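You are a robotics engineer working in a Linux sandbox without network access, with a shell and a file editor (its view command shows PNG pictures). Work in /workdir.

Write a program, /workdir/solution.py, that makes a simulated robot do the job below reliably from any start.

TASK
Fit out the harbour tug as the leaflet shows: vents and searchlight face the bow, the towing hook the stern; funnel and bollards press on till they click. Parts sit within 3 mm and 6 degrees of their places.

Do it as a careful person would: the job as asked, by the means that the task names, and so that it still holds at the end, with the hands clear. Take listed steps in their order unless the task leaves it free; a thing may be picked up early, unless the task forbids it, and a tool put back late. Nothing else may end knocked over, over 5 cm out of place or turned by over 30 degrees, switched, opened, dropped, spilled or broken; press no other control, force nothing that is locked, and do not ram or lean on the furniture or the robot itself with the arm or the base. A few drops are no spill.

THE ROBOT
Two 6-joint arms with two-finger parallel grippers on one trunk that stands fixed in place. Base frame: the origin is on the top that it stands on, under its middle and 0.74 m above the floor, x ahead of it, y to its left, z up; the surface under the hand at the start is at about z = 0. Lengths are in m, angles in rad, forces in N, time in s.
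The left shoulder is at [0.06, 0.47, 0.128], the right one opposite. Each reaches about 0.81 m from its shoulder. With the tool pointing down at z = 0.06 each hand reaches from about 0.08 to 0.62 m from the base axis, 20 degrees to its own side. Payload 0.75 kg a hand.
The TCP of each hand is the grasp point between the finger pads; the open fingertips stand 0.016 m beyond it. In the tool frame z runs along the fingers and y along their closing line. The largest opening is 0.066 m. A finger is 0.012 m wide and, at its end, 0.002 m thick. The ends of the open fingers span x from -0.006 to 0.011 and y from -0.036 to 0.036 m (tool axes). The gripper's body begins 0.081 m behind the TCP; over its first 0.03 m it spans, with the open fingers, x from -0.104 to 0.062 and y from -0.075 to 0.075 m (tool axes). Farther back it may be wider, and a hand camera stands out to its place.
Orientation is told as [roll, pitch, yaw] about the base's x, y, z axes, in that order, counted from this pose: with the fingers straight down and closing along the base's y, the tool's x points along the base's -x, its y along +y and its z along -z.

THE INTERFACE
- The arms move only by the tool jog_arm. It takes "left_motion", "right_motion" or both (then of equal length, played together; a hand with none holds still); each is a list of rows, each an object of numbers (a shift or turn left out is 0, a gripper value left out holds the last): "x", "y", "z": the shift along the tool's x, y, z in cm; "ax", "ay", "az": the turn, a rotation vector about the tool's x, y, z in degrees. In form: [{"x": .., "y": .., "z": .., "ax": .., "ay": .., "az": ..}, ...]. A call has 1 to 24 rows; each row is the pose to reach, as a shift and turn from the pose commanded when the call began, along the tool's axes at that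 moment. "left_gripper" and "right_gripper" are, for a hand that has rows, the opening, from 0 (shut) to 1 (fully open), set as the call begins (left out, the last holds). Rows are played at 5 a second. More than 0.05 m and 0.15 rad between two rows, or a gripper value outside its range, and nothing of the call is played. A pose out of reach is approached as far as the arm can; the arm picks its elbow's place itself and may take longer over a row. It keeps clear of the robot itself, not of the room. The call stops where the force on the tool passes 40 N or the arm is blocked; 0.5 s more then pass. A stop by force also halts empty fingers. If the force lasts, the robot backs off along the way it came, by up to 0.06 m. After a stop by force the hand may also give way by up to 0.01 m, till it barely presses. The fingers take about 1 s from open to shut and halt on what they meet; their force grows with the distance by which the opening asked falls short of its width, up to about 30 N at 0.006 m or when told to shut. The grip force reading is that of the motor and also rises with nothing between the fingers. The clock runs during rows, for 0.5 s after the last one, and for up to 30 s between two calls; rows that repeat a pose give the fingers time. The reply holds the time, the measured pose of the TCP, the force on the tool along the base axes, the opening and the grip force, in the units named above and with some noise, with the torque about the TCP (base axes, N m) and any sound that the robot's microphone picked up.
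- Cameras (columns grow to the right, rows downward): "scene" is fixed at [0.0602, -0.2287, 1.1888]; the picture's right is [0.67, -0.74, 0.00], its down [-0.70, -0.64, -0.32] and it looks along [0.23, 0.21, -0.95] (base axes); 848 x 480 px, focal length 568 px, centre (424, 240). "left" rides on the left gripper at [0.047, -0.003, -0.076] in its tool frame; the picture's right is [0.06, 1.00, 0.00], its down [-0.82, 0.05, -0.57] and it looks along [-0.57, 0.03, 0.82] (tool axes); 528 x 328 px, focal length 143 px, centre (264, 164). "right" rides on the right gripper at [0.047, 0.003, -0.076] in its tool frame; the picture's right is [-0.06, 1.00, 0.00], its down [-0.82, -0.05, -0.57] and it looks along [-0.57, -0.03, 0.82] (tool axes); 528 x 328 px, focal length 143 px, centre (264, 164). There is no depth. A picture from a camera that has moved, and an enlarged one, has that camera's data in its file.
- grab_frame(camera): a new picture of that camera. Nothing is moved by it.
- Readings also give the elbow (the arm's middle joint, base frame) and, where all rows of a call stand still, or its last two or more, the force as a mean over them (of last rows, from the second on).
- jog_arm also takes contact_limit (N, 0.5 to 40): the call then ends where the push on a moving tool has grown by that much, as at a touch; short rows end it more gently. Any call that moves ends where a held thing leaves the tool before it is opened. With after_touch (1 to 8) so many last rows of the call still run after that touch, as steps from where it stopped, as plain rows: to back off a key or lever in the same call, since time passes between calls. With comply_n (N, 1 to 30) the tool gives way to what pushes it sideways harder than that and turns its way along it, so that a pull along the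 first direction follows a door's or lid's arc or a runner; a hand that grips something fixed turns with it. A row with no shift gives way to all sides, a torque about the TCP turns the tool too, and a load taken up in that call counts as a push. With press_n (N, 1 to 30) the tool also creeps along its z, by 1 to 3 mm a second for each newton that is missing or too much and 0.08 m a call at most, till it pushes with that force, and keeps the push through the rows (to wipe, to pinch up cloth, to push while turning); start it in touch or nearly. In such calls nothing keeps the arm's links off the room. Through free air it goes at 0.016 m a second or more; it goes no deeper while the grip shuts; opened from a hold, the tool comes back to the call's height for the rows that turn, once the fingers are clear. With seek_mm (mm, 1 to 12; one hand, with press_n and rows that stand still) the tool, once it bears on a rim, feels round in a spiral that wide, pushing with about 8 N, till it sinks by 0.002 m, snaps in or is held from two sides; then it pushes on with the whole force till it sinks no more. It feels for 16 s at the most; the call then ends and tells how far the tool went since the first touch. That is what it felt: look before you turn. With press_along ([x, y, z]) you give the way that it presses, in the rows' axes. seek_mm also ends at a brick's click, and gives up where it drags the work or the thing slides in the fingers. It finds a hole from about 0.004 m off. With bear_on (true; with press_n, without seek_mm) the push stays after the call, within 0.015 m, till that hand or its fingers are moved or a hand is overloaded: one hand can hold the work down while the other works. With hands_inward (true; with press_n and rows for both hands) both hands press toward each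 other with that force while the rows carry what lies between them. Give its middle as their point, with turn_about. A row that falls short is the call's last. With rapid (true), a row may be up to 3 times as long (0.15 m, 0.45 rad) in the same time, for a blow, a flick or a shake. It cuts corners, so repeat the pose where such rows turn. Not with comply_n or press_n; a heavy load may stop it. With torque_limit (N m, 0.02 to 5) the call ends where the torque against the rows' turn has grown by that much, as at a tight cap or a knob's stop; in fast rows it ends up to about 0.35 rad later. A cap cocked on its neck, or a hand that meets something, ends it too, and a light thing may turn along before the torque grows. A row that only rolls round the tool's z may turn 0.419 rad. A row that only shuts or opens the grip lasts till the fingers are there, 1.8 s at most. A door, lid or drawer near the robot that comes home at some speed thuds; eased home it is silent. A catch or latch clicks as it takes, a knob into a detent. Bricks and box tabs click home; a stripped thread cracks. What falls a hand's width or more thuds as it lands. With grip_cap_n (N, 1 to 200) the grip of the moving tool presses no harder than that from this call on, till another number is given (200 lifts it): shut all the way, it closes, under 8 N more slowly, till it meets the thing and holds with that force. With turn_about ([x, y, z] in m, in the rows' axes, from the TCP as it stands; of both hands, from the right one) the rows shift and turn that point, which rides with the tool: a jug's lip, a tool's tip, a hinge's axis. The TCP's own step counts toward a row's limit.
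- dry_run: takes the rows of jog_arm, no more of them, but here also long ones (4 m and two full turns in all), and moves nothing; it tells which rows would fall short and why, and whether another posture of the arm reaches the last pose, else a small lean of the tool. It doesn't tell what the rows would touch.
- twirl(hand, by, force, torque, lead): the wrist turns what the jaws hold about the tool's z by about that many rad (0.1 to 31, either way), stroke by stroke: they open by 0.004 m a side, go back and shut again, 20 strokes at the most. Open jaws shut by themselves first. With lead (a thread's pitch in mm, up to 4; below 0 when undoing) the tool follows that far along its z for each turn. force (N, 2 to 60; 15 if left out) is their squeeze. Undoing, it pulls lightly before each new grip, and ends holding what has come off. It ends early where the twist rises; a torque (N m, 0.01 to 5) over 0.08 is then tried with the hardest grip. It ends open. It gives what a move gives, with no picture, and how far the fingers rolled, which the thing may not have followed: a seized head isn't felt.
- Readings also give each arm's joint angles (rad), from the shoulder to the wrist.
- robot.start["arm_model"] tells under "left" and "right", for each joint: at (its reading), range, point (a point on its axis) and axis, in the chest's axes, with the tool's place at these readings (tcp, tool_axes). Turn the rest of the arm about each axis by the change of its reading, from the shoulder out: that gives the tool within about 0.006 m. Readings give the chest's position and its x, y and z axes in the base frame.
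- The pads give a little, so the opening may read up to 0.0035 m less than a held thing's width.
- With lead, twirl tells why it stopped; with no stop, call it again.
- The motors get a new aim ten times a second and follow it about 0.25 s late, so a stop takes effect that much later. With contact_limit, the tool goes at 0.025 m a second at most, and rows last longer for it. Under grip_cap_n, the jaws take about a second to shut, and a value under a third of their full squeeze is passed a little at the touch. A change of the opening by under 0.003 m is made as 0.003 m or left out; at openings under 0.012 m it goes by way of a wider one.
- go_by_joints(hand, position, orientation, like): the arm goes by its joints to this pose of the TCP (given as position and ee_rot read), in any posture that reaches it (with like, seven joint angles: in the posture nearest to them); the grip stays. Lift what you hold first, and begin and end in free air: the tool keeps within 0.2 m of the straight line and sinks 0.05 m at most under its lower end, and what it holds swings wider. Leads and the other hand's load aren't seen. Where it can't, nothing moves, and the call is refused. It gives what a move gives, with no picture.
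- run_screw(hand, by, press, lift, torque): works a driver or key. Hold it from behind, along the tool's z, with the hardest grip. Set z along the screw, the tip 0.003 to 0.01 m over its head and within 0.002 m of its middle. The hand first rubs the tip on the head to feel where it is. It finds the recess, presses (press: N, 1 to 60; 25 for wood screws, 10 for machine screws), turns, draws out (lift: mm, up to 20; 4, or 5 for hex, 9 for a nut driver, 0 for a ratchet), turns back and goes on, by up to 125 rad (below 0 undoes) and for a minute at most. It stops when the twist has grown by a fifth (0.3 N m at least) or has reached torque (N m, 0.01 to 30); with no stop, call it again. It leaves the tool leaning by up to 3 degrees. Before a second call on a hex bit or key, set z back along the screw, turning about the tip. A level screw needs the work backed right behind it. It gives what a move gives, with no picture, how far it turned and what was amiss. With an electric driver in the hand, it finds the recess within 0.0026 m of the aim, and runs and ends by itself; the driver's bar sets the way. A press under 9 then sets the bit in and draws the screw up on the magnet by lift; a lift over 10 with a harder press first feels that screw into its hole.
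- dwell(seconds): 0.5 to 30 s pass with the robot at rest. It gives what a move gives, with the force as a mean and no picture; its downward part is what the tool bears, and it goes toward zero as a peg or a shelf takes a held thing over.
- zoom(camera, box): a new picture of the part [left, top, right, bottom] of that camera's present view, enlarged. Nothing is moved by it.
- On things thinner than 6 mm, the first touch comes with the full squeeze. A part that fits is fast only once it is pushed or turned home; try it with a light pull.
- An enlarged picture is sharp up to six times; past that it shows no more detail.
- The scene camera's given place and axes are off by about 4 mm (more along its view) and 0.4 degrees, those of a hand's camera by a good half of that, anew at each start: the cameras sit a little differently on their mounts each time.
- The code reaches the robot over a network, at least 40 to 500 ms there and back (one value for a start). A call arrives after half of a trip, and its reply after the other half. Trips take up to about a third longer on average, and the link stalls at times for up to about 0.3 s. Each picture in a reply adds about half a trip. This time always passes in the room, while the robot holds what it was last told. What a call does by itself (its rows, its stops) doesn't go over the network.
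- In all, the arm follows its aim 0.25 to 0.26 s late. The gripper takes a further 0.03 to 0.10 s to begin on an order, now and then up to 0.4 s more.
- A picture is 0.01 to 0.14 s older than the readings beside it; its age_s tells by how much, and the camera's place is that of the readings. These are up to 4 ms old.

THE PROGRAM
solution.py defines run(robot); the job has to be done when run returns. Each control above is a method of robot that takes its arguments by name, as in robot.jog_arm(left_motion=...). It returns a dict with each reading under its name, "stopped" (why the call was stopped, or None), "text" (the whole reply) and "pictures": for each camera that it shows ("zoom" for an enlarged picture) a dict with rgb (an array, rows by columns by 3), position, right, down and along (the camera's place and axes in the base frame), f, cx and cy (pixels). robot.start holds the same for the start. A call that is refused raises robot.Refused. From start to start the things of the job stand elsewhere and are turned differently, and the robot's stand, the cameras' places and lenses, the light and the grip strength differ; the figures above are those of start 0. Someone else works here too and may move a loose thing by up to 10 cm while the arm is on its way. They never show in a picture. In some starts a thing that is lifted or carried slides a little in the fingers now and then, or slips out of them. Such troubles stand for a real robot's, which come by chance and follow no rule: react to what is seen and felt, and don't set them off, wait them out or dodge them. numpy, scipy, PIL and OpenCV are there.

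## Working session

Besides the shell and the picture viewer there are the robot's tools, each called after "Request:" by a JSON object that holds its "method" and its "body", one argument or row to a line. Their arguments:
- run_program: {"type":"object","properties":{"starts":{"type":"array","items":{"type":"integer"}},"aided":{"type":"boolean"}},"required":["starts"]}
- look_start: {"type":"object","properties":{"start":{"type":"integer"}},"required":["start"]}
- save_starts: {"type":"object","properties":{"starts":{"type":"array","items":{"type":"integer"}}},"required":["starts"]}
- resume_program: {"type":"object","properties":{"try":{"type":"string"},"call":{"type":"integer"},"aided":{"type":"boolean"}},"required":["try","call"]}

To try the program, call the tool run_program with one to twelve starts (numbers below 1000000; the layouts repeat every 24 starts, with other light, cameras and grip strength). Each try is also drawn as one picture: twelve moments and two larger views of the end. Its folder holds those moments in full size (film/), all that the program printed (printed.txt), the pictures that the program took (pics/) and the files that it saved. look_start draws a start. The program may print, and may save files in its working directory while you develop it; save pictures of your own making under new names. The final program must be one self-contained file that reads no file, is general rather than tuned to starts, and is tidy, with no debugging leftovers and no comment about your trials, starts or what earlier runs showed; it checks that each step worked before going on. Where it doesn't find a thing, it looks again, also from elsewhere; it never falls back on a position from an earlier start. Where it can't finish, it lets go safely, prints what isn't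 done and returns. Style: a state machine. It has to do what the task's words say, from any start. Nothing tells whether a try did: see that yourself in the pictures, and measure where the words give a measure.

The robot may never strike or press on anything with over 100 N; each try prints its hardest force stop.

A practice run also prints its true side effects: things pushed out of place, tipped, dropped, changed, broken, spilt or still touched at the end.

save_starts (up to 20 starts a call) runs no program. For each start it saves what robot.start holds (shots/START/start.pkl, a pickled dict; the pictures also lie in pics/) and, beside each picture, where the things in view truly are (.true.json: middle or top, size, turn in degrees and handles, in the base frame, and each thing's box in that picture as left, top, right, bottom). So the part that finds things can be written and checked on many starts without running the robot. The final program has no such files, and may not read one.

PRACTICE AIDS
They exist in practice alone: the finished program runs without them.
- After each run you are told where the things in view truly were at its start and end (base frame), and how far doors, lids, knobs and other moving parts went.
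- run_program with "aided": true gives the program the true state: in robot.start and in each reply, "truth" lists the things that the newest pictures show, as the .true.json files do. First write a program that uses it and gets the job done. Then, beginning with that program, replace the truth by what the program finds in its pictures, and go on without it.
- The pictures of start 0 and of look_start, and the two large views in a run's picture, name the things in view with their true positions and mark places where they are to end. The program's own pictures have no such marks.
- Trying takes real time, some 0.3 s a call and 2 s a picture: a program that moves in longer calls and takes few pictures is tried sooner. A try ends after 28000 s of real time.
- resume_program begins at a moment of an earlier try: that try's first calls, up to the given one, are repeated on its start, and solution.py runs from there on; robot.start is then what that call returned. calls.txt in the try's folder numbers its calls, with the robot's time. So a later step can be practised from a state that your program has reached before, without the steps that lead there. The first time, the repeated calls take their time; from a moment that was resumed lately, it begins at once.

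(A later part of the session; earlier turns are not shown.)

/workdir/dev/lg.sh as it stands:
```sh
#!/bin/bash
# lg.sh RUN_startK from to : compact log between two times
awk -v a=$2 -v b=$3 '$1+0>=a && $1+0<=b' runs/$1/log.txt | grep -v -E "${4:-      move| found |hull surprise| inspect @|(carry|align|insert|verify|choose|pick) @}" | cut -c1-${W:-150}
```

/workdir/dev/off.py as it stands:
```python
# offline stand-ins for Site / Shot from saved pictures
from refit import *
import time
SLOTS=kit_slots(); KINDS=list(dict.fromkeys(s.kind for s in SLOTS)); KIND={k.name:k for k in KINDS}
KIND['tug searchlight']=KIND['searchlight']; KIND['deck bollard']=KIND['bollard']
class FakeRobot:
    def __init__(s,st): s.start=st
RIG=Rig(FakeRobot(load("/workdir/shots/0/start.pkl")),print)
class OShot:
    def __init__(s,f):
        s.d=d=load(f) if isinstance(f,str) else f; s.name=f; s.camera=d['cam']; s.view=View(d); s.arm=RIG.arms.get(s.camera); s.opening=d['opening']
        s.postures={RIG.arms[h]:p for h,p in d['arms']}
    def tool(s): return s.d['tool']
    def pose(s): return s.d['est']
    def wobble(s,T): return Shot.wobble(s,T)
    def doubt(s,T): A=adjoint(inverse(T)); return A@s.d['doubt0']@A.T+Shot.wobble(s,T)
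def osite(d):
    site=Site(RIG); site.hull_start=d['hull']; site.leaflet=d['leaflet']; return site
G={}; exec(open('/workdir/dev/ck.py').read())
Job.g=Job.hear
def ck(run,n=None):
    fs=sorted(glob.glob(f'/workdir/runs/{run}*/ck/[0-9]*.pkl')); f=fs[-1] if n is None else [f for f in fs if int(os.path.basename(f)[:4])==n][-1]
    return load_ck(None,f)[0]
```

```bash
cd /workdir; cat src/i_find.py
```

```text
# ---------------------------------------------------------------- finding parts in pictures

WORK_AREA = np.array([[-0.065, -0.56], [0.68, 0.56]])
DECK_POINTS = np.array([[x, y, DECK + 1] for x in range(-180, 180, 6) for y in range(-48, 49, 6)
                        if (abs(y) < 30 if abs(x) > 100 else abs(y) > 33)]) * MM


def on_table(points):
    return ((points[..., :2] > WORK_AREA[0]) & (points[..., :2] < WORK_AREA[1])).all(-1)


def level_doubt(T, shift, height, tilt, turn):
    """The covariance of a pose from deviations (mm, degrees) along and about the base's axes."""
    carry = adjoint(frame(axes=T[:3, :3].T))
    return carry @ spread([shift, shift, height], [tilt, tilt, turn]) @ carry.T


def swept(points, shifts):
    """The x, y and z of the points after each of the shifts."""
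    return np.float32(points.T.copy())[:, None] + np.float32(shifts.T.copy())[:, :, None]


class Spot:
    """A place where a picture shows something unknown: a convex outline at the height of a low part."""

    def __init__(self, outline):
        self.outline, self.middle = outline, (outline.min(0) + outline.max(0)) / 2
        self.radius = np.linalg.norm(outline - self.middle, axis=1).max()


class Search:
    """Tells parts from the bare table in one picture; but names the known things that are to be looked for too."""

    level, ground, doubt = 0.0, (0, 0, -0.1), (2, 0.3, 0.3, 6)

    def __init__(self, site, shot, but=()):
        self.site, self.shot, self.but, self.likenesses = site, shot, list(but), {}
        self.refresh()
        tint = np.log((self.view.image + 10) / (self.grey() + 10))
        self.tint = np.stack([tint[..., 0] - tint[..., 1], tint[..., 2] - tint[..., 1], tint.mean(2)])
        self.bare = np.maximum(self.likeness(self.ground), 0.3)

    def grey(self):
        """The table's colour in this picture, or in the camera's last one that showed enough of it."""
        enough = self.free.mean() > 0.1
        if enough or self.shot.camera not in self.site.greys:
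            pixels = self.view.image[(self.free > 0) | (not enough)][::7]
            dull = np.ptp(pixels, axis=1) / (pixels.mean(1) + 1)
            self.site.greys[self.shot.camera] = np.median(pixels[dull <= np.percentile(dull, 55)], 0)
        return self.site.greys[self.shot.camera]

    def shows_ground(self, points):
        free = (np.abs(points[..., :2] - WORK_AREA.mean(0)) < np.ptp(WORK_AREA, axis=0) / 2 + 0.03).all(-1)
        free[free] = ~self.view.blockers.hides(points[free], self.view.pose[:3, 3], 2 * MM)
        return free

    def refresh(self):
        """Works out anew where the picture shows the ground, as far as the known things go."""
        self.view = self.site.view(self.shot, self.but)
        pixels = np.stack(np.meshgrid(*[np.arange(1.5, size, 4) for size in self.view.shape]), -1)
        free = self.shows_ground(self.view.on_level(pixels, self.level))
        self.free = cv2.resize(free.astype(np.uint8), tuple(self.view.shape), interpolation=cv2.INTER_NEAREST)

    def likeness(self, colour):
        if colour not in self.likenesses:
            (red, blue, light), depth = self.tint, float(np.hypot(*colour[:2]))
            share = np.clip((red * colour[0] + blue * colour[1]) / (depth ** 2 + 1e-6), 0.55, 1.2)
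            off = ((red - share * colour[0]) ** 2 + (blue - share * colour[1]) ** 2) / (0.06 + 0.1 * depth) ** 2
            light = np.maximum(light, colour[2]) if colour == COLOURS["black"] else light
            self.likenesses[colour] = np.exp(-0.5 * (off + (light - colour[2]) ** 2 / (0.4 + 0.4 * min(depth, 0.5)) ** 2))
        return self.likenesses[colour]

    def hints(self, names):
        """For each colour, how much more each pixel is like it than like the ground."""
        return np.array([self.likeness(COLOURS[name]) - self.bare for name in names])

    def scale(self, point):
        """Pixels to the metre at a point."""
        return self.view.f / max((point - self.view.pose[:3, 3]) @ self.view.pose[:3, 2], 0.03)

    def spots(self):
        """The places on the table where there are edges or colours that nothing known accounts for."""
        sharp = self.view.edge_field(1).max(0) > 50
        odd = (np.hypot(self.tint[0], self.tint[1]) > 0.25) | (self.tint[2] > 0.35)
        marks = (sharp | odd) * cv2.erode(self.free, np.ones((3, 3)))
        _, labels, stats, _ = cv2.connectedComponentsWithStats(cv2.morphologyEx(marks, cv2.MORPH_CLOSE, np.ones((5, 5))))
        spots = []
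        for label in np.nonzero(stats[1:, cv2.CC_STAT_AREA] > 12)[0] + 1:
            pixels = cv2.convexHull(np.argwhere(labels == label)[:, ::-1].astype(np.float32))[:, 0]
            spot = Spot(self.view.on_level(pixels, 0.012))
            if on_table(spot.middle) and min(cv2.minAreaRect(pixels)[1]) > 4 * MM * self.scale(spot.middle):
                spot.marks = stats[label, cv2.CC_STAT_AREA] / self.scale(spot.middle) ** 2
                spots.append(spot)
        return sorted(spots, key=lambda spot: -spot.marks)

    def spot_of(self, thing):
        corners = thing.corners()
        corners[:, 2] = np.minimum(corners[:, 2], 0.05)
        return Spot(self.view.on_level(self.view.project(corners), 0.012))

    def judge(self, kind, fit):
        """Adds to a fit how well the colours agree, how much of the part shows, and what it explains in all."""
        eye = apply(inverse(fit.pose), self.view.pose[:3, 3])
        points, colours = kind.model.surface(eye)
        points = apply(fit.pose, points)
        seen = self.view.sees(points)
        length = fit.count * 3.0 / self.scale(fit.pose[:3, 3]) / MM
        fit.kind, fit.shown, fit.traced, fit.tinted, fit.score = kind, seen.mean(), (fit.support - 0.3) * length, 0.0, 0.0
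        if seen.any():
            names, which = np.unique(colours[seen], return_inverse=True)
            local = apply(inverse(self.view.pose), points[seen]).T
            fit.tinted = self.view.look_up(np.array([self.likeness(COLOURS[name]) for name in names]), which, local).mean()
            hint = self.view.look_up(self.hints(names), which, local).mean()
            fit.score = (fit.support - 0.35 + 0.6 * hint) * length
        return fit

    def confirm(self, kind, T, cov):
        """Fits a part near a pose."""
        return self.judge(kind, locate(kind.model, self.view, T, cov + self.shot.doubt(T), 3.0, 1500))

    def vote(self, thing, T, cov):
        """Adds how well the picture bears out each facing of a part that stands at about a pose."""
        if len(thing.votes) > 1 and T[2, 2] > 0.95:
            thing.votes += [self.confirm(thing.kind, T @ facing, cov).score for facing in thing.kind.facings]

    def guesses(self, kind, rest, spot):
        """The likeliest poses of a part that lies in a certain way at a spot."""
        view, model, scale = self.view, kind.model, self.scale(spot.middle)
        radius = np.linalg.norm(apply(rest, model.points)[:, :2], axis=1).max()
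        step = max(radius / 9, 1.3 / scale, spot.radius / 25, 1.3 * MM)
        span = np.arange(0, spot.radius + 0.6 * radius, step)
        shifts = np.stack(np.meshgrid(*[np.r_[-span[:0:-1], span]] * 2, [0.0]), -1).reshape(-1, 3)
        centre = view.on_level(view.project(spot.middle), self.level + min(apply(rest, model.centre)[2], 0.025))
        centre[2] = self.level
        period = 2 * np.pi / (kind.turns if abs(rest[2, 2]) > 0.99 else 1)
        names = sorted(set(model.colours) - {""})
        layers = self.hints(names) * self.free
        into_view = inverse(view.pose)
        shifts = shifts @ view.pose[:3, :3]

        def colour_scores(layers, T, shifts, most):
            points, colours = model.surface(apply(inverse(T), view.pose[:3, 3]))
            some = slice(None, None, len(points) // most + 1)
            places = swept(apply(into_view @ T, points[some]), shifts)
            return view.look_up(layers, np.searchsorted(names, colours[some]), places).mean(1)

        inside = cv2.fillConvexPoly(np.zeros_like(self.free), cv2.convexHull(np.int32(view.project(spot.outline))), 1)
        likely = (layers + self.bare) * (inside & self.free)
        rough = np.max([colour_scores(likely, frame(centre, rot_z(yaw)) @ rest, shifts, 25)
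                        for yaw in np.arange(0, period, np.pi / 4)], 0)
        if rough.max() < 0.15:
            return []
        shifts = shifts[np.argsort(-rough)[:250]]
        first = shifts[:30].mean(0)
        centre, shifts = centre + view.pose[:3, :3] @ first, shifts - first
        blur = 2 * int(0.8 * step * scale + 0.5) + 1
        field = (view.edge_field(blur) - 35) * (self.free > 0)
        found = []
        for yaw in np.arange(0, period - 1e-6, period / np.ceil(period / min(1.8 * step / radius, 0.27))):
            T = frame(centre, rot_z(yaw)) @ rest
            trace = view.outline(model, T, max(3.0, radius * scale / 9), blocked=False)
            edges = view.look_up(field, trace.directions(), swept(apply(trace.local, trace.points), shifts))
            scores = edges @ trace.shares() / 100 + 0.6 * colour_scores(layers, T, shifts, 50)
            found.append((scores.max(), yaw, shifted(T, view.pose[:3, :3] @ shifts[scores.argmax()])))
        peaks = [entry for before, entry, after in zip(found[-1:] + found, found, found[1:] + found[:1])
                 if entry[0] >= max(before[0], after[0], 0.05)]
        return [(score, T) for score, _, T in peaks]

    def recognise(self, kinds, spot, any_way=False):
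        """The fits of parts at a spot, the best first."""
        fits = []
        for kind in kinds:
            found = [entry for rest in (kind.rests if any_way else kind.usual) for entry in self.guesses(kind, rest, spot)]
            found.sort(key=lambda entry: -entry[0])
            fits += [self.confirm(kind, T, level_doubt(T, *self.doubt)) for score, T in found[:4] if score > 0.6 * found[0][0]]
        return sorted(fits, key=lambda fit: -fit.score)


class DeckSearch(Search):
    """Looks for parts that lie, maybe tilted, at about a level: on the deck, or on what some steps have fitted."""

    ground, doubt = (0.185, -0.36, 0.0), (2, 5, 8, 8)

    def __init__(self, site, shot, level, steps):
        self.level, self.steps = level, steps
        super().__init__(site, shot)

    def grey(self):
        points = apply(self.site.hull(), DECK_POINTS)
        column, row = np.int32(self.view.project(points[self.view.sees(points, 0.0)]) + 0.5).T
        if len(row) < 15:
            return self.site.greys[self.shot.camera]
        return (np.median(self.view.image[row, column], 0) + 10) / [1.37, 1.137, 0.793] - 10

    def shows_ground(self, points):
        floors = [HULL] + [slot.thing for slot in self.site.fitted() if slot.step < 4 or slot.step in self.steps]
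        free = (np.abs(apply(inverse(self.site.hull()), points) - HULL.centre) < HULL.size / 2 + 0.015)[..., :2].all(-1)
        free[free] = ~Cover(self.site.blockers(self.shot, floors)).hides(points[free], self.view.pose[:3, 3], MM)
        return free

    def spots(self):
        """Squares that cover the level, as far as the picture shows it."""
        square = np.array([[-1, -1, 0], [1, -1, 0], [1, 1, 0], [-1, 1, 0]]) * 0.03
        spots = [Spot(apply(self.site.hull(), square + [x, y, self.level + 0.012]))
                 for x in np.arange(-0.192, 0.22, 0.05) for y in (-0.045, 0.0, 0.045)]
        if self.steps:
            tops = Cover([entry for slot in self.site.fitted() if slot.step in self.steps
                          for entry in slot.kind.model.placed(slot.thing.pose)])
            spots = [spot for spot in spots if tops.distance(spot.middle[None], 1.0) < 0.035]
        return [spot for spot in spots if self.view.frames(spot.middle[None], 20).all()]

    def settled(self, fit):
        """The fit's pose, moved along the line of sight till the part rests on something; None if it can't."""
        model = fit.kind.model
        shifts = np.outer(np.arange(-15, 15, 0.5) * MM, unit(apply(fit.pose, model.centre) - self.view.pose[:3, 3]))
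        free = Room(self.site.solids()).for_load(frames(fit.pose[:3, 3] + shifts, fit.pose[:3, :3]), model) > -MM
        return shifted(fit.pose, shifts[free][-1]) if free.any() and not free[-1] else None


def alike(kind, A, B):
    """Whether two poses of a part are much the same, but for its equal turns."""
    turn = min(gap(A, B @ equal)[1] for equal in kind.equals)
    return turn < 0.5 and np.linalg.norm(apply(A, kind.model.centre) - apply(B, kind.model.centre)) < 0.4 * kind.model.size.max()


def plain(fit):
    return fit.support > 0.55 and fit.tinted > 0.25 and fit.shown > 0.6


def likely(fit):
    return fit.support > 0.5 and fit.tinted > (0.25 if fit.support < 0.75 else 0.12) and fit.score > 20


def borne_out(fit):
    """Whether a fit bears out a part that was known to be there."""
    return likely(fit) or fit.support > 0.62 and fit.traced > 25


def take_stock(site, shot, any_way=False, keep=()):
    """Brings the list of loose parts, but for those to keep, in line with a picture; one that seems gone gets a last look."""
    search, doubted = Search(site, shot), []
    for thing in site.loose():
        if thing not in keep and search.view.frames(thing.skin()).mean() > 0.95:
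            search.view = site.view(shot, [thing])
            fit = search.confirm(thing.kind, thing.pose, thing.cov)
            if thing.sure and borne_out(fit):
                if shot.arm and plain(fit):
                    thing.pose = fit.pose
            elif fit.shown > min(thing.shown, 0.6):
                site.things.remove(thing)
                doubted.append(thing)
    tried = []
    while True:
        search.refresh()
        spots = [search.spot_of(thing) for thing in doubted]
        spots = [spot for spot in search.spots() + spots if search.view.frames(spot.middle[None], 25).all()
                 and all(np.linalg.norm(spot.middle - middle) > 0.006 for middle in tried)]
        if not spots or len(tried) > 12:
            break
        tried.append(spots[0].middle)
        fits = search.recognise(site.wanted(), spots[0], any_way or any(thing.fallen() for thing in doubted))
        fits = [fit for fit in fits if likely(fit) and not site.occupied(fit)]
        if fits and (plain(fits[0]) or fits[0].kind in site.missing()):
            best = fits[0]
            rivals = [fit.score for fit in fits if fit.kind is not best.kind or not alike(best.kind, fit.pose, best.pose)]
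            thing = Thing(best.kind, best.pose, level_doubt(best.pose, 2, 0.5, 0.4, 3))
            former = [old for old in doubted if old.kind is best.kind and np.linalg.norm(old.middle() - thing.middle()) < 0.04]
            doubted = [old for old in doubted if old not in former]
            thing.shown, thing.eyes = best.shown, sum((old.eyes for old in former), [])
            thing.sure = bool(shot.arm) and plain(best) and max(rivals, default=0) < 0.86 * best.score
            if thing.sure:
                search.vote(thing, thing.pose, thing.cov)
                thing.face_as_seen()
            unmoved = [old for old in former if old.sure and np.linalg.norm(old.middle() - thing.middle()) < 4 * MM]
            site.add(unmoved[0] if unmoved and not thing.sure else thing)
    for old in doubted:
        if (old.sure or not old.eyes) and old.kind in site.missing() and not site.occupied(old):
            old.sure, old.shown, old.eyes = False, 0.5, []
            site.things.append(old)


def take_stock_aboard(site, shot):
    """Lists the missing parts that a picture shows lying on the hull, its hatches or its wheelhouse."""
    fits = []
    for level, steps in ((DECK * MM - 0.004, ()), (0.103, (3,)), (0.147, (7, 8))):
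        search = DeckSearch(site, shot, level, steps)
        fits += [(fit, search) for spot in search.spots() for fit in search.recognise(site.missing(), spot, True) if plain(fit)]
    for fit, search in sorted(fits, key=lambda found: -found[0].score):
        pose = search.settled(fit) if likely(fit) and fit.kind in site.missing() and not site.occupied(fit) else None
        if pose is not None:
            thing = Thing(fit.kind, pose, level_doubt(pose, 2, 1.5, 4, 4))
            thing.sure = True
            site.add(thing)


def look_again(site, shot, thing):
    """Corrects the pose of a part, and of those beside it, by a close picture; tells whether it may still be there."""
    search, kind = Search(site, shot, [thing]), thing.kind
    best = search.confirm(kind, thing.pose, thing.cov)
    if not thing.aboard():
        for fit in search.recognise([kind], search.spot_of(thing), thing.fallen()):
            if fit.score > (1.05 if alike(kind, fit.pose, thing.pose) else 1.2) * best.score and not site.occupied(fit, [thing]):
                best = fit
    if not borne_out(best) or thing.aboard() and best.support < 0.58:
        return best.shown < 0.45
    thing.votes *= alike(kind, best.pose, thing.pose)
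    thing.pose = min(best.pose @ kind.equals, key=lambda pose: gap(pose, thing.pose)[1])
    search.vote(thing, thing.pose, thing.cov)
    if thing.votes.argmax():
        thing.face_as_seen()
        thing.pose = search.confirm(kind, thing.pose, thing.cov).pose
    take_stock(site, shot, keep=[thing])
    return True


def scan(site, camera, any_way=False):
    """Looks over the table with one camera, and more closely at whatever is unknown or unsure."""
    rig = site.rig
    wide = Search(site, rig.shoot(camera))
    eye, framed = wide.view.pose[:3, 3], []
    clear = wide.view.sees(site.unseen, 0.012, 20) & (np.linalg.norm(site.unseen - eye, axis=1) < wide.view.f / 380)
    site.unseen = site.unseen[~clear]
    spots = [spot for spot in wide.spots() if site.missing() and wide.scale(spot.middle) > 300]
    if camera in rig.arms:
        spots += [wide.spot_of(thing) for thing in site.loose() if not thing.sure and unit(eye - thing.middle())[2] > 0.8
                  and site.view(wide.shot, [thing]).sees(thing.skin()).mean() > 0.5]
    for spot in spots:
        if not any(view.frames(spot.outline, 25).all() for view in framed):
            shot = rig.shoot(camera, np.r_[spot.outline, spot.outline + 0.015 * UP], 0.025, 6.0)
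            take_stock(site, shot, any_way)
            framed.append(shot.sight())


def table_points(site):
    """Points all over the bare table, a little above it."""
    steps = [np.arange(low + 0.02, high - 0.04, 0.02) for low, high in WORK_AREA.T]
    grid = np.stack(np.meshgrid(*steps, [0.01]), -1).reshape(-1, 3)
    if site.leaflet is not None:
        local = apply(inverse(site.leaflet), grid)
        grid = grid[(local[:, 0] < 0) | (np.abs(local[:, 1]) > 0.21)]
    return grid[Cover(site.solids()).distance(grid, 0.02) > 0.008]


def deck_stations(site, point, reach):
    """Points round each of the stretches of the deck that lie within reach of a point, the nearest first."""
    corners = np.array([[x, y, z] for x in (-0.07, 0, 0.07) for y in (-0.06, 0, 0.06) for z in (0.085, 0.11)])
    stations = [apply(site.hull(), corners + [x, 0, 0]) for x in (-0.155, -0.05, 0.055, 0.16)]
    distances = [np.linalg.norm((points.mean(0) - point)[:2]) for points in stations]
    return [stations[k] for k in np.argsort(distances) if distances[k] < reach]


def look_at(site, points, distance, but=(), earlier=(), slant=0.0):
    """Takes a hand's camera to a good view of the points, at about a slant and unlike earlier ones; tells the arm."""
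    middle, cover = (points.min(0) + points.max(0)) / 2, Cover(site.solids(but))
    ways = [rot_z(turn + lean) @ rot_y(lean) @ UP for lean in (0.1, 0.35, 0.6, 0.85) for turn in np.arange(6) * np.pi / 3]
    merits = [(~cover.hides(points, middle + distance * way)).mean() - 0.3 * (1 + 4 * slant) * (np.arccos(way[2]) - slant) ** 2
              - 0.5 * sum(unit(eye - middle) @ way > 0.93 for eye in earlier) for way in ways]
    for k in np.argsort(merits)[::-1]:
        choices = [(effort(arm.joints(), posture) + 8 * np.linalg.norm(middle - arm.chain.base[:3, 3]), arm, posture)
                   for arm in site.rig.arms.values() if not arm.load
                   for posture in viewpoints(site, arm, middle + distance * ways[k], middle)[:1]]
        for _, arm, posture in sorted(choices, key=lambda choice: choice[0]):
            if route(site, arm, posture, FULL_OPENING) is not None:
                travel(site, arm, posture, FULL_OPENING)
                return arm
    return None
```

```bash
cd /workdir; W=200 dev/lg.sh 035_start2025 305 400 'zzzz' | grep -v ' move \[' | head -70; echo ...; W=200 dev/lg.sh 035_start2025 735 790 'zzz' | grep -v ' move \[' | head -50; cat dev/show.py | head -40
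```

```text
 305.1 verify @194
 305.1    #93 hull surprise [-1.  -0.5 -0.5 -0.1  0.1 -0. ] rest [-0.7 -0.3 -0.2 -0.1  0.1 -0.1]
 305.1    ground [-0.9 -0.4 -0.2 -0.1  0.1 -0.1]
 305.1    #94 seated True battery pack sup0.64 n297 tint0.42 sh1.00 s66 [-0.2 -0.   0.1 -0.1  0.4 -0.1] v [-536.]
 305.1 choose @196
 305.1 review @196
 307.6 verify @197
 307.6    #95 hull surprise [ 1.   0.8  1.3  0.2 -0.1 -0.1] rest [ 0.7  0.4  0.8  0.1 -0.1 -0.1]
 307.6    ground [ 0.8  0.7  0.8  0.1 -0.1 -0.1]
 307.6    #96 seated True radio receiver sup0.82 n312 tint0.45 sh1.00 s107 [-0.1  0.3 -0.6 -0.  -0.3  0. ] v [-415.]
 307.6 choose @199
 307.6 plan_move @199
 307.6 approach @199 bollard left w22 [25d o10 c15.8 sk37|7d o14 c0.2] stage [462.  31.   7.]
 326.6    #97 confirm bollard sup0.01 n160 tint0.07 sh1.00 s-97 [-1.   1.3  0.   0.   0.   0.5]
 326.6 look_about @204
 326.6 EVENT look_about bollard
 326.6    #99 found bollard [443. -26.   8.] up0.0 sh0.73 True
 326.6 search_deck @207
 326.6 inspect @207
 326.6 choose @207
 326.6 plan_move @207
 326.6 approach @207 towing post right w14 [0d o14 c0.0 sk0|0d o14 c0.0] stage [ 485. -101.   15.]
 346.4    #101 confirm towing post sup0.75 n101 tint0.89 sh1.00 s72 [ 0.3  0.1  0.4 -0.1 -0.  -0.1]
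 346.4 pick @212
 355.2    grasp True towing post w 12.7 of 14.0
 356.6 carry @218
 363.8 align @220
 363.8    #102 grip sup0.60 n141 tint0.77 sh1.00 s46 [-0.7  0.  -1.1  0.2  1.5 -0.5] w 12.7
 363.8 set_down @222
 367.8    bear 1.0 left -0.5 at [-0.4 -0.3 -1.5 -0.1  0.3  0. ]
 372.4 choose @227
 372.4 plan_move @227
 372.4 approach @227 bollard right w22 [40d o8 c15.6 side sk21|7d o14 c0.2] stage [443. -26.   8.]
 379.4    #104 confirm bollard sup0.68 n152 tint0.38 sh1.00 s41 [-0.1  1.   0.2  0.   0.   0.3]
 379.4 pick @229
 393.0 EVENT    grasp False bollard w 4.8 of 22.0
 396.8 look_about @239
 396.8 EVENT look_about bollard
 396.8    #107 found bollard [438. -13.   8.] up0.0 sh1.00 True
 396.8 search_deck @243
 396.8 inspect @243
 396.8 choose @243
 396.8 plan_move @243
 396.8 approach @243 engine casing left w58 [0d o8 c0.0 sk0|0d o8 c0.0] seat [366. 399.  24.]
...
 736.2    HEAR True press
 736.2    TEXT heard: snap
 736.2    bear 4.0 left 0.3
 736.2    click True bollard F 14
 741.1 verify @447
 741.1    #160 hull surprise [ 0.1  0.   0.   0.   0.  -0. ] rest [ 0.1  0.  -0.   0.  -0.  -0. ]
 741.1    ground [ 0.1  0.  -0.   0.  -0.  -0. ]
 741.1    #161 seated True bollard sup0.76 n156 tint0.54 sh1.00 s47 [-0.   0.  -0.1 -0.1  0.2  0.1] v []
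 741.1 choose @449
 741.1 plan_move @449
 741.1 inspect @449
 751.5 inspect @452
 753.1 inspect @454
 756.6 inspect @456
 756.6 choose @456
 756.6 plan_move @456
 756.6 inspect @456
 762.1 inspect @458
 763.8 inspect @460
 767.2 inspect @462
 767.2 choose @462
 767.2 plan_move @462
 767.2 inspect @462
 772.8 inspect @464
 774.5 inspect @466
 777.9 inspect @468
 777.9 choose @468
 777.9 plan_move @468
 777.9 inspect @468
 782.9 inspect @470
 784.5 inspect @472
 788.0 inspect @474
 788.0 choose @474
 788.0 plan_move @474
 788.0 inspect @474
# show.py run n n n ... [-o]: pictures with overlay of believed things
from off import *
run=sys.argv[1]; ims=[]; W=int(os.environ.get('W',528))
for n in sys.argv[2:]:
    f=glob.glob(f'runs/{run}*/d/{int(n):03d}_*.pkl')[0]; d=load(f); v=View(d,d['est'])
    items=[(KIND[t[0]].model,t[1] if t[4] is None else d['tool']@t[4]) for t in d['things'] if t[5] and (t[4] is None or d['tool'] is not None)] if os.environ.get('O') else []
    im=overlay(v,items,1,6) if items else v.rgb[...,::-1].copy()
    cv2.putText(im,os.path.basename(f)[:-4],(3,14),0,.5,(0,255,255),1); ims.append(im)
sheet(ims,'t1.png',min(len(ims),int(os.environ.get('C',3))),W)
```

View /workdir/runs/035_start2025/film.png

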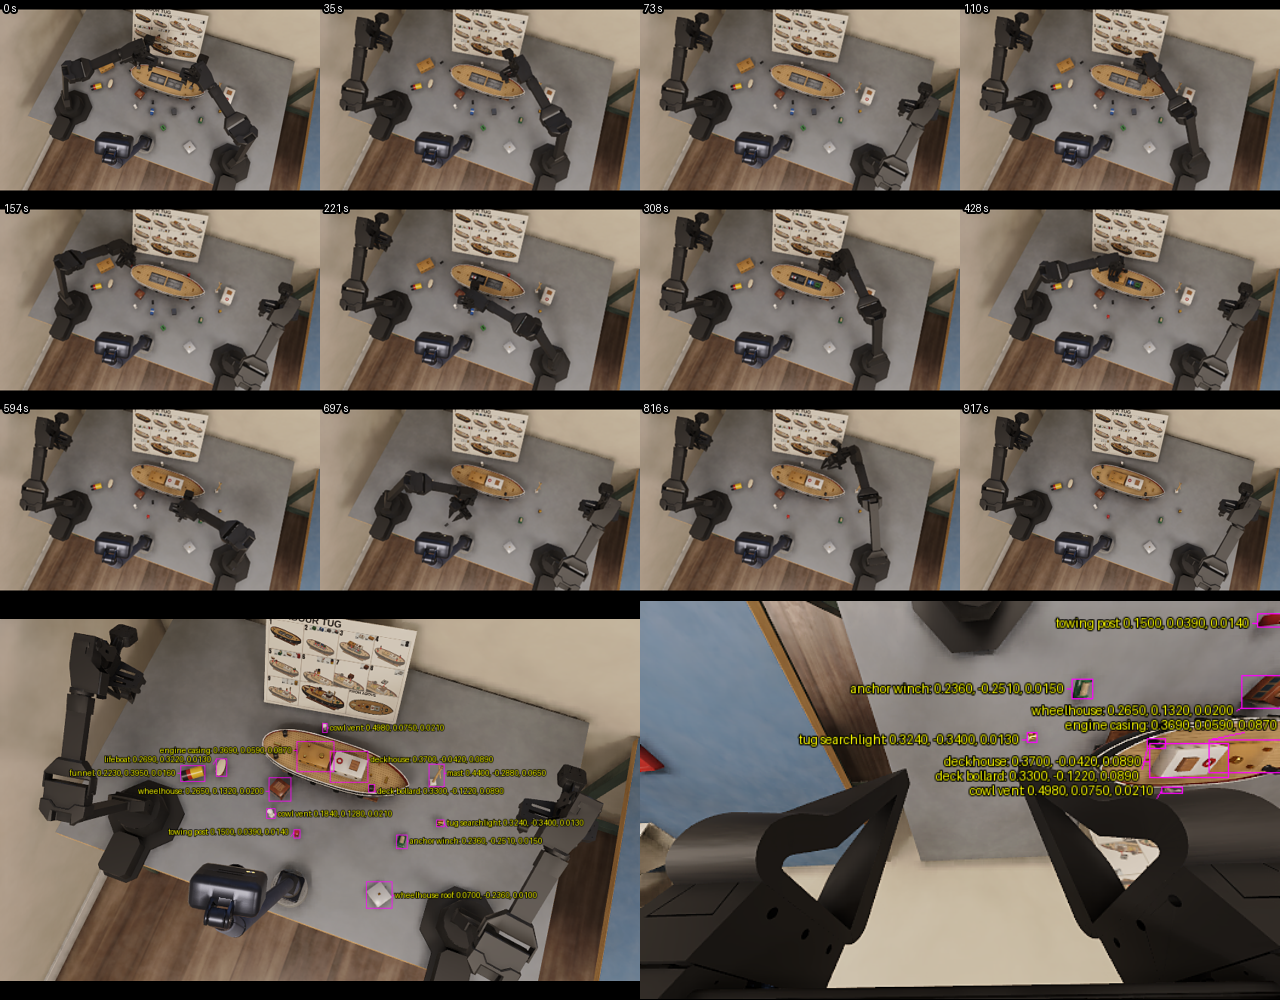

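```bash
cd /workdir; cat dev/h1.py; cat src/g_site.py
```

```text
# hard parts in all layouts
from pv2 import *
from multiprocessing import Pool
def first(i):
    run=f'025_start{24+i}' if i<12 else f'026_start{i}'
    return load_ck(None,sorted(glob.glob(f'/workdir/runs/{run}/ck/*_choose.pkl'))[0])[0]
def one(i):
    site=first(i).site; arms=list(site.rig.arms.values()); out=[]
    for t in site.loose():
        if t.kind.name and Cover(site.solids(site.things)).distance(t.skin(),.08).min()>.05 and min(np.linalg.norm((t.middle()-a.chain.base[:3,3])[:2]) for a in arms)<.6: continue
        room=Room(site.solids(site.things)); c=least_cost(arms,source_of(arms,room,t))
        if c>4:
            st=source_of(arms,room,t); w=workable(arms,st,1); d=''
            if w: a=st.family_access(w[0][1],w[0][2]); d=f"{w[0][1].side[0]} w{t.kind.widths[w[0][2]]*1e3:.0f} lean{np.arccos(-a.tool[2,2])/DEG:.0f} sk{gap(a.tool@a.grip,t.pose)[1]/DEG:.0f}"
            loc=apply(inverse(site.hull()),t.middle())*1e3
            out.append(f"{i} {t.kind.name} c{c:.1f} {d} at {(t.middle()[:2]*1e3).round()} hull {loc[:2].round()}")
    return out
if __name__=='__main__':
    for o in Pool(6).map(one,range(24)):
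        for l in o: print(l)

# ---------------------------------------------------------------- what stands where


def hand_points():
    """Points on the hand with shut fingers, the room that each needs, and the finger (+1, -1) that it rides on."""
    sets = [(np.r_[solid.skin(15 * MM)[0], solid.corners], 6 * MM, 0) for solid in HAND_BODY]
    for k, solid in enumerate(finger_solids(0.0)):
        pitch, room = ((3.2, 0.0), (6.0, 1.0), (11.0, 3.0))[k % 3]
        rim = np.linspace(solid.rings[0], np.roll(solid.rings[0], 1, 0), 4).reshape(-1, 3)
        sets.append((np.r_[solid.skin(pitch * MM)[0], rim], room * MM, 1 if k < 3 else -1))
    return [np.concatenate(column) for column in zip(*[
        (points, np.full(len(points), room), np.full(len(points), side)) for points, room, side in sets])]


HAND_POINTS, HAND_ROOM, HAND_SIDES = hand_points()
HAND_CORNERS = np.concatenate([solid.corners for solid in HAND_BODY[:3]])
HAND_MARKS = np.unique(cKDTree(HAND_POINTS).query(
    [share * corner + (1 - share) * other for solid in HAND_BODY[:3] + finger_solids(0.0)
     for corner, other in zip(*solid.rings) for share in (0, 0.5, 1)])[1])


def hand_at(opening):
    return HAND_POINTS + np.outer(HAND_SIDES * opening, [0, 0.5, 0])


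def arm_solids(arm, q, opening):
    places, axes, tool = arm.chain.links(q)
    placed = [(solid, tool) for solid in HAND_BODY + finger_solids(opening)]
    for start, end in (places[1:3], places[2:4]):
        along = unit(end - start)
        placed.append((LINK, frame(start, np.c_[np.cross(axes[1], along), axes[1], along])))
    return placed


def off_the_feet(points):
    """How far points are from the zones round the arms' feet into which the robot doesn't take its hands."""
    radial = np.hypot(points[:, 0] - 0.06, np.abs(points[:, 1]) - 0.47) - 0.105
    return np.hypot(np.maximum(radial, 0), np.maximum(points[:, 2] - 0.075, 0)) - 0.014


def carried(poses, points):
    """Points of a moving frame at each of its poses, in one list."""
    return (points @ np.swapaxes(poses[:, :3, :3], 1, 2) + poses[:, None, :3, 3]).reshape(-1, 3)


class Thing:
    """A part of the kit; its pose is in the base frame, and cov is the doubt about it in its own."""

    def __init__(self, kind, pose, cov):
        self.kind, self.model, self.pose, self.cov = kind, kind.model, pose, cov
        self.slot, self.holder, self.grip = None, None, None
        self.sure, self.shown, self.eyes = False, 1.0, []
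        self.moves, self.vetted = 0, False
        self.votes = np.zeros(len(kind.facings))

    def face_as_seen(self):
        """Turns the pose to the facing for which the pictures have given most votes."""
        best = self.votes.argmax()
        self.pose, self.votes = self.pose @ self.kind.facings[best], np.roll(self.votes, -best)

    def wants_a_look(self):
        return not self.sure and len(self.eyes) < 3

    def fallen(self):
        return abs(self.pose[2, 2] - self.kind.usual[0][2, 2]) > 0.2

    def aboard(self):
        return self.middle()[2] > self.model.size.max() / 2 + 0.02

    def middle(self):
        return apply(self.pose, self.model.centre)

    def corners(self):
        return apply(self.pose, self.model.box)

    def skin(self):
        return apply(self.pose, self.model.points[::5])


class Site:
    """All that is known to stand on the table."""

    def __init__(self, rig):
        self.rig, self.things, self.greys = rig, [], {}
        self.hull_start = self.leaflet = None
        self.standing, self.slots, self.unseen = standing_things(), kit_slots(), np.zeros((0, 3))

    def loose(self, kind=None):
        return [thing for thing in self.things if not thing.slot and not thing.holder and kind in (None, thing.kind)]

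    def slots_for(self, kind):
        return [slot for slot in self.slots if slot.kind is kind and not slot.thing]

    def wanted(self):
        """The kinds of part that are still to be fitted."""
        return list(dict.fromkeys(slot.kind for slot in self.slots if not slot.thing))

    def missing(self):
        return [kind for kind in self.wanted() if len(self.loose(kind)) < len(self.slots_for(kind))]

    def occupied(self, fit, but=()):
        """Whether a fitted part would stand inside something known."""
        model = fit.kind.model
        return (Cover(self.solids(but)).distance(apply(fit.pose, model.points - 2 * MM * model.normals), MM) < -MM).mean() > 0.2

    def add(self, thing):
        """Lists a part; if that makes too many, in place of one that was only glimpsed or is listed hard by."""
        stale = [old for old in self.loose(thing.kind) if old.shown < 0.6 or np.linalg.norm(old.middle() - thing.middle()) < 0.03]
        if stale and thing.kind not in self.missing():
            self.things.remove(min(stale, key=lambda old: old.shown))
        self.things.append(thing)

    def place_of(self, slot):
        bearer = slot.bearer
        ground = self.hull() if not bearer else bearer.thing.pose if bearer.thing else self.place_of(bearer)
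        return ground @ slot.place

    def home_of(self, slot):
        """Where a slot would be if no joint under it had any play."""
        return (self.home_of(slot.bearer) if slot.bearer else self.hull()) @ slot.place

    def fit_into(self, slot, thing):
        thing.slot, slot.thing, thing.holder, thing.eyes = slot, thing, None, []
        thing.pose, thing.cov = self.place_of(slot), level_doubt(self.place_of(slot), 0.45, 0.3, 0.3, 0.6)

    def hull(self):
        return self.hull_start @ from_twist(self.rig.errors.of("hull"))

    def solids(self, but=(), until=None):
        """Everything that stands about, except the things or models named, or will once a slot's turn has come."""
        placed = list(self.standing)
        for slot in self.slots[:self.slots.index(until) if until else 0]:
            if not slot.thing:
                placed += slot.kind.model.placed(self.place_of(slot))
        if self.hull_start is not None and HULL not in but:
            placed += HULL.placed(self.hull())
        if self.leaflet is not None and LEAFLET not in but:
            placed += LEAFLET.placed(self.leaflet)
        for thing in self.things:
            if thing not in but and not thing.holder:
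                placed += thing.model.placed(thing.pose)
        return placed

    def blockers(self, shot, but=()):
        """What may block the sight in a picture, except the things or models named."""
        blockers = self.solids(but)
        for arm, posture in shot.postures.items():
            blockers += arm_solids(arm, *posture)
        if shot.arm:
            tool, load = shot.tool(), shot.arm.load
            blockers += [(solid, tool) for solid in finger_solids(shot.opening)]
            if load and load not in but:
                blockers += load.model.placed(tool @ load.grip)
        return blockers

    def view(self, shot, but=()):
        return shot.view.put(shot.pose(), self.blockers(shot, but))

    def find_hull(self, shot):
        """Looks for the planked deck all over the table."""
        view = self.view(shot, [HULL])
        x, y = np.meshgrid(np.arange(0, 0.7, 0.004), np.arange(-0.5, 0.5, 0.004), indexing="ij")
        at = view.project(np.stack([x, y, np.full_like(x, DECK * MM)], -1)).astype(np.float32)
        plan = cv2.remap(view.image, at, None, cv2.INTER_LINEAR) + 1
        tint = np.log(plan / np.median(plan[plan.min(2) > 2], 0))
        warm = ((tint[..., 0] - tint[..., 2] > 0.35) & (tint[..., 0] > 0)).astype(np.uint8)
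        _, labels, stats, _ = cv2.connectedComponentsWithStats(cv2.morphologyEx(warm, cv2.MORPH_OPEN, np.ones((3, 3))))
        fits = []
        for label in np.argsort(-stats[1:, cv2.CC_STAT_AREA])[:3] + 1:
            patch = np.c_[x[labels == label], y[labels == label]]
            keel = np.linalg.eigh(np.cov(patch.T))[1][:, 1]
            fits += [locate(HULL, view, frame([*patch.mean(0), 0], rot_z(heading(way))),
                            spread([15, 15, 1], [0.1, 0.1, 4]), 3) for way in (keel, -keel)]
        best = max(fits, key=lambda fit: fit.support, default=None)
        if best and best.support > 0.55:
            self.hull_start = frame([*best.pose[:2, 3], 0], rot_z(heading(best.pose[:3, 0])))
            self.learn_from_hull(shot)
        return self.hull_start is not None

    def find_leaflet(self, shot):
        view = self.view(shot, [LEAFLET])
        fits = []
        for x in np.arange(0.45, 0.7, 0.06):
            for y in np.arange(-0.3, 0.31, 0.1):
                for yaw in (-0.2, 0.0, 0.2):
                    T = frame([x, y, 0], rot_z(yaw))
                    fits += guesses(LEAFLET, view, T, spread([15, 24, 0.1], [0.01, 0.01, 2.6]), 1500, 1)[0]
        fits = [locate(LEAFLET, view, T, spread([10, 10, 3], [0.3, 0.5, 1.5]), 3, 1500)
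                for _, T in sorted(fits, key=lambda found: -found[0])[:8]]
        best = max(fits, key=lambda fit: fit.support * min(fit.count, 150) ** 0.5, default=None)
        if best and best.support > 0.6:
            self.leaflet = frame([*best.pose[:2, 3], 0], rot_z(heading(best.pose[:3, 0])))

    def fitted(self):
        return [slot for slot in self.slots if slot.thing]

    def doubt_fitted(self):
        """Calls for another look at the fitted parts that stand free, since one may have been touched."""
        for slot in self.fitted():
            slot.reviewed &= slot.step < 3 or any(other.bearer is slot for other in self.fitted())

    def learn_from_hull(self, shot):
        """Corrects the estimate of the robot's errors by where a picture shows the hull, and gives that pose."""
        errors, T = self.rig.errors, self.hull()
        reach = shot.reach(T)
        reach[:, Errors.BLOCKS["hull"]] = np.eye(6)
        doubt = reach @ errors.cov @ reach.T + shot.wobble(T)
        fit = locate(HULL, self.view(shot, [HULL]), T, doubt)
        if fit.support > 0.55 and fit.count > 60:
            shown = inverse(shot.pose()) @ fit.pose
            errors.learn(reach, doubt, to_twist(inverse(T) @ fit.pose), fit.cov)
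            for thing in self.things:
                if thing.slot:
                    thing.pose = self.hull() @ inverse(T) @ thing.pose
            return shot.pose() @ shown
        return None

    def learn_from_fingers(self, shot):
        """Corrects the estimate of a camera's mount by where its picture shows the fingers."""
        errors, T = self.rig.errors, shot.tool()
        reach = np.zeros((6, len(errors.values)))
        reach[:, Errors.BLOCKS[shot.camera]][:, -6:] = -adjoint(shot.arm.lens())
        doubt = reach @ errors.cov @ reach.T + spread(0.3, 0.1)
        fit = locate(finger_model(shot.opening), shot.view.put(shot.pose()), T, doubt)
        if fit.support > 0.5:
            errors.learn(reach, doubt, to_twist(inverse(T) @ fit.pose), fit.cov)
        return fit


class Room:
    """Tells how much room an arm has among the things that stand about; a load is a model with its grip."""

    def __init__(self, solids):
        self.cover = Cover(solids, with_berths=True)

    def for_points(self, points, most=0.02, floor=True):
        distance = self.cover.distance(points, most)
        return np.minimum(distance, points[:, 2] + 1.2 * MM) if floor else distance

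    def for_hand(self, tools, opening, most=0.012, floor=True):
        """The least room for the hand at each of the tool's poses."""
        points, shape = carried(tools, hand_at(opening)), (len(tools), len(HAND_ROOM))
        room = self.for_points(points, most + HAND_ROOM.max(), floor).reshape(shape) - HAND_ROOM
        return np.minimum(room, off_the_feet(points).reshape(shape)).min(1, initial=most)

    def roughly_for_hand(self, tools, openings):
        """The same from a few points on the hand only, with an opening for each pose."""
        points = carried(tools, HAND_POINTS[HAND_MARKS]).reshape(len(tools), len(HAND_MARKS), 3)
        points += np.outer(openings / 2, HAND_SIDES[HAND_MARKS])[..., None] * tools[:, None, :3, 1]
        points, shape = points.reshape(-1, 3), points.shape[:2]
        room = self.for_points(points, 0.012).reshape(shape) - HAND_ROOM[HAND_MARKS]
        return np.minimum(room, off_the_feet(points).reshape(shape)).min(1)

    def for_load(self, poses, model, most=0.012, floor=True):
        return self.for_points(carried(poses, model.points[::3]), most, floor).reshape(len(poses), -1).min(1)

    def for_links(self, arm, path, most=0.012):
        """The least room that the forearm and the upper arm have, and that they leave the hand, at each posture."""
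        places, _, tools = arm.chain.links(path)
        upper, fore = np.linspace(places[:, 1], places[:, 2], 11), np.linspace(places[:, 2], places[:, 3], 11)
        points = np.r_[upper[6:], fore]
        room = self.for_points(points.reshape(-1, 3), most + 0.04).reshape(len(points), -1).min(0) - 0.04
        hand = carried(tools, HAND_CORNERS).reshape(len(path), -1, 1, 3)
        for link, radius in ((upper, 0.045), (fore[:-1], 0.028)):
            room = np.minimum(room, np.linalg.norm(hand - link.swapaxes(0, 1)[:, None], axis=-1).min((1, 2)) - radius)
        return room

    def along(self, arm, path, opening, load=None, most=0.012):
        """The least room for the arm and its load at each posture."""
        tools = arm.chain.pose(path)
        room = np.minimum(self.for_hand(tools, opening, most), self.for_links(arm, path, most))
        return np.minimum(room, self.for_load(tools @ load[1], load[0], most)) if load else room


class Router:
    """Finds ways for an arm that keep the wanted room, or gain it on leaving the postures at their ends."""

    def __init__(self, room, arm, ends, opening, load, wanted):
        self.room, self.arm, self.ends, self.hand, self.wanted = room, arm, np.array(ends), (opening, load, wanted), wanted
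        self.rooms, self.places = room.along(arm, self.ends, *self.hand), arm.chain.pose(self.ends)[:, :3, 3]

    def leg(self, a, b):
        """Joint angles along the direct way between two postures, or None if it isn't free."""
        path = np.linspace(a, b, int(np.abs(b - a) @ [25, 25, 18, 9, 9, 5]) + 2)
        away = np.linalg.norm(self.arm.chain.pose(path)[:, None, :3, 3] - self.places, axis=2)
        needed = np.minimum((self.rooms + 10 * self.wanted * away).min(1), self.wanted) - 2 * MM
        return path if a is b or (self.room.along(self.arm, path, *self.hand) > needed).all() else None

    def ways_up(self, q, height):
        for drawn_in in (0.0, None, 0.7):
            path = self.leg(q, self.arm.chain.raised(q, height, drawn_in))
            if path is not None:
                yield path

    def route(self):
        """Joint angles of a way that arches over what lies between the two ends, or None."""
        start, end = self.ends
        if np.linalg.norm(self.places[0, :2] - self.places[1, :2]) < 0.08 and self.leg(start, end) is not None:
            return self.leg(start, end)[1:]
        for height in (0.13, 0.17, 0.21, 0.25, 0.3, 0.36):
            for up, down in itertools.product(self.ways_up(start, height), self.ways_up(end, height)):
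                across = self.leg(up[-1], down[-1])
                if across is not None:
                    return np.r_[up[1:], across[1:], down[-2::-1]]
        return None
```

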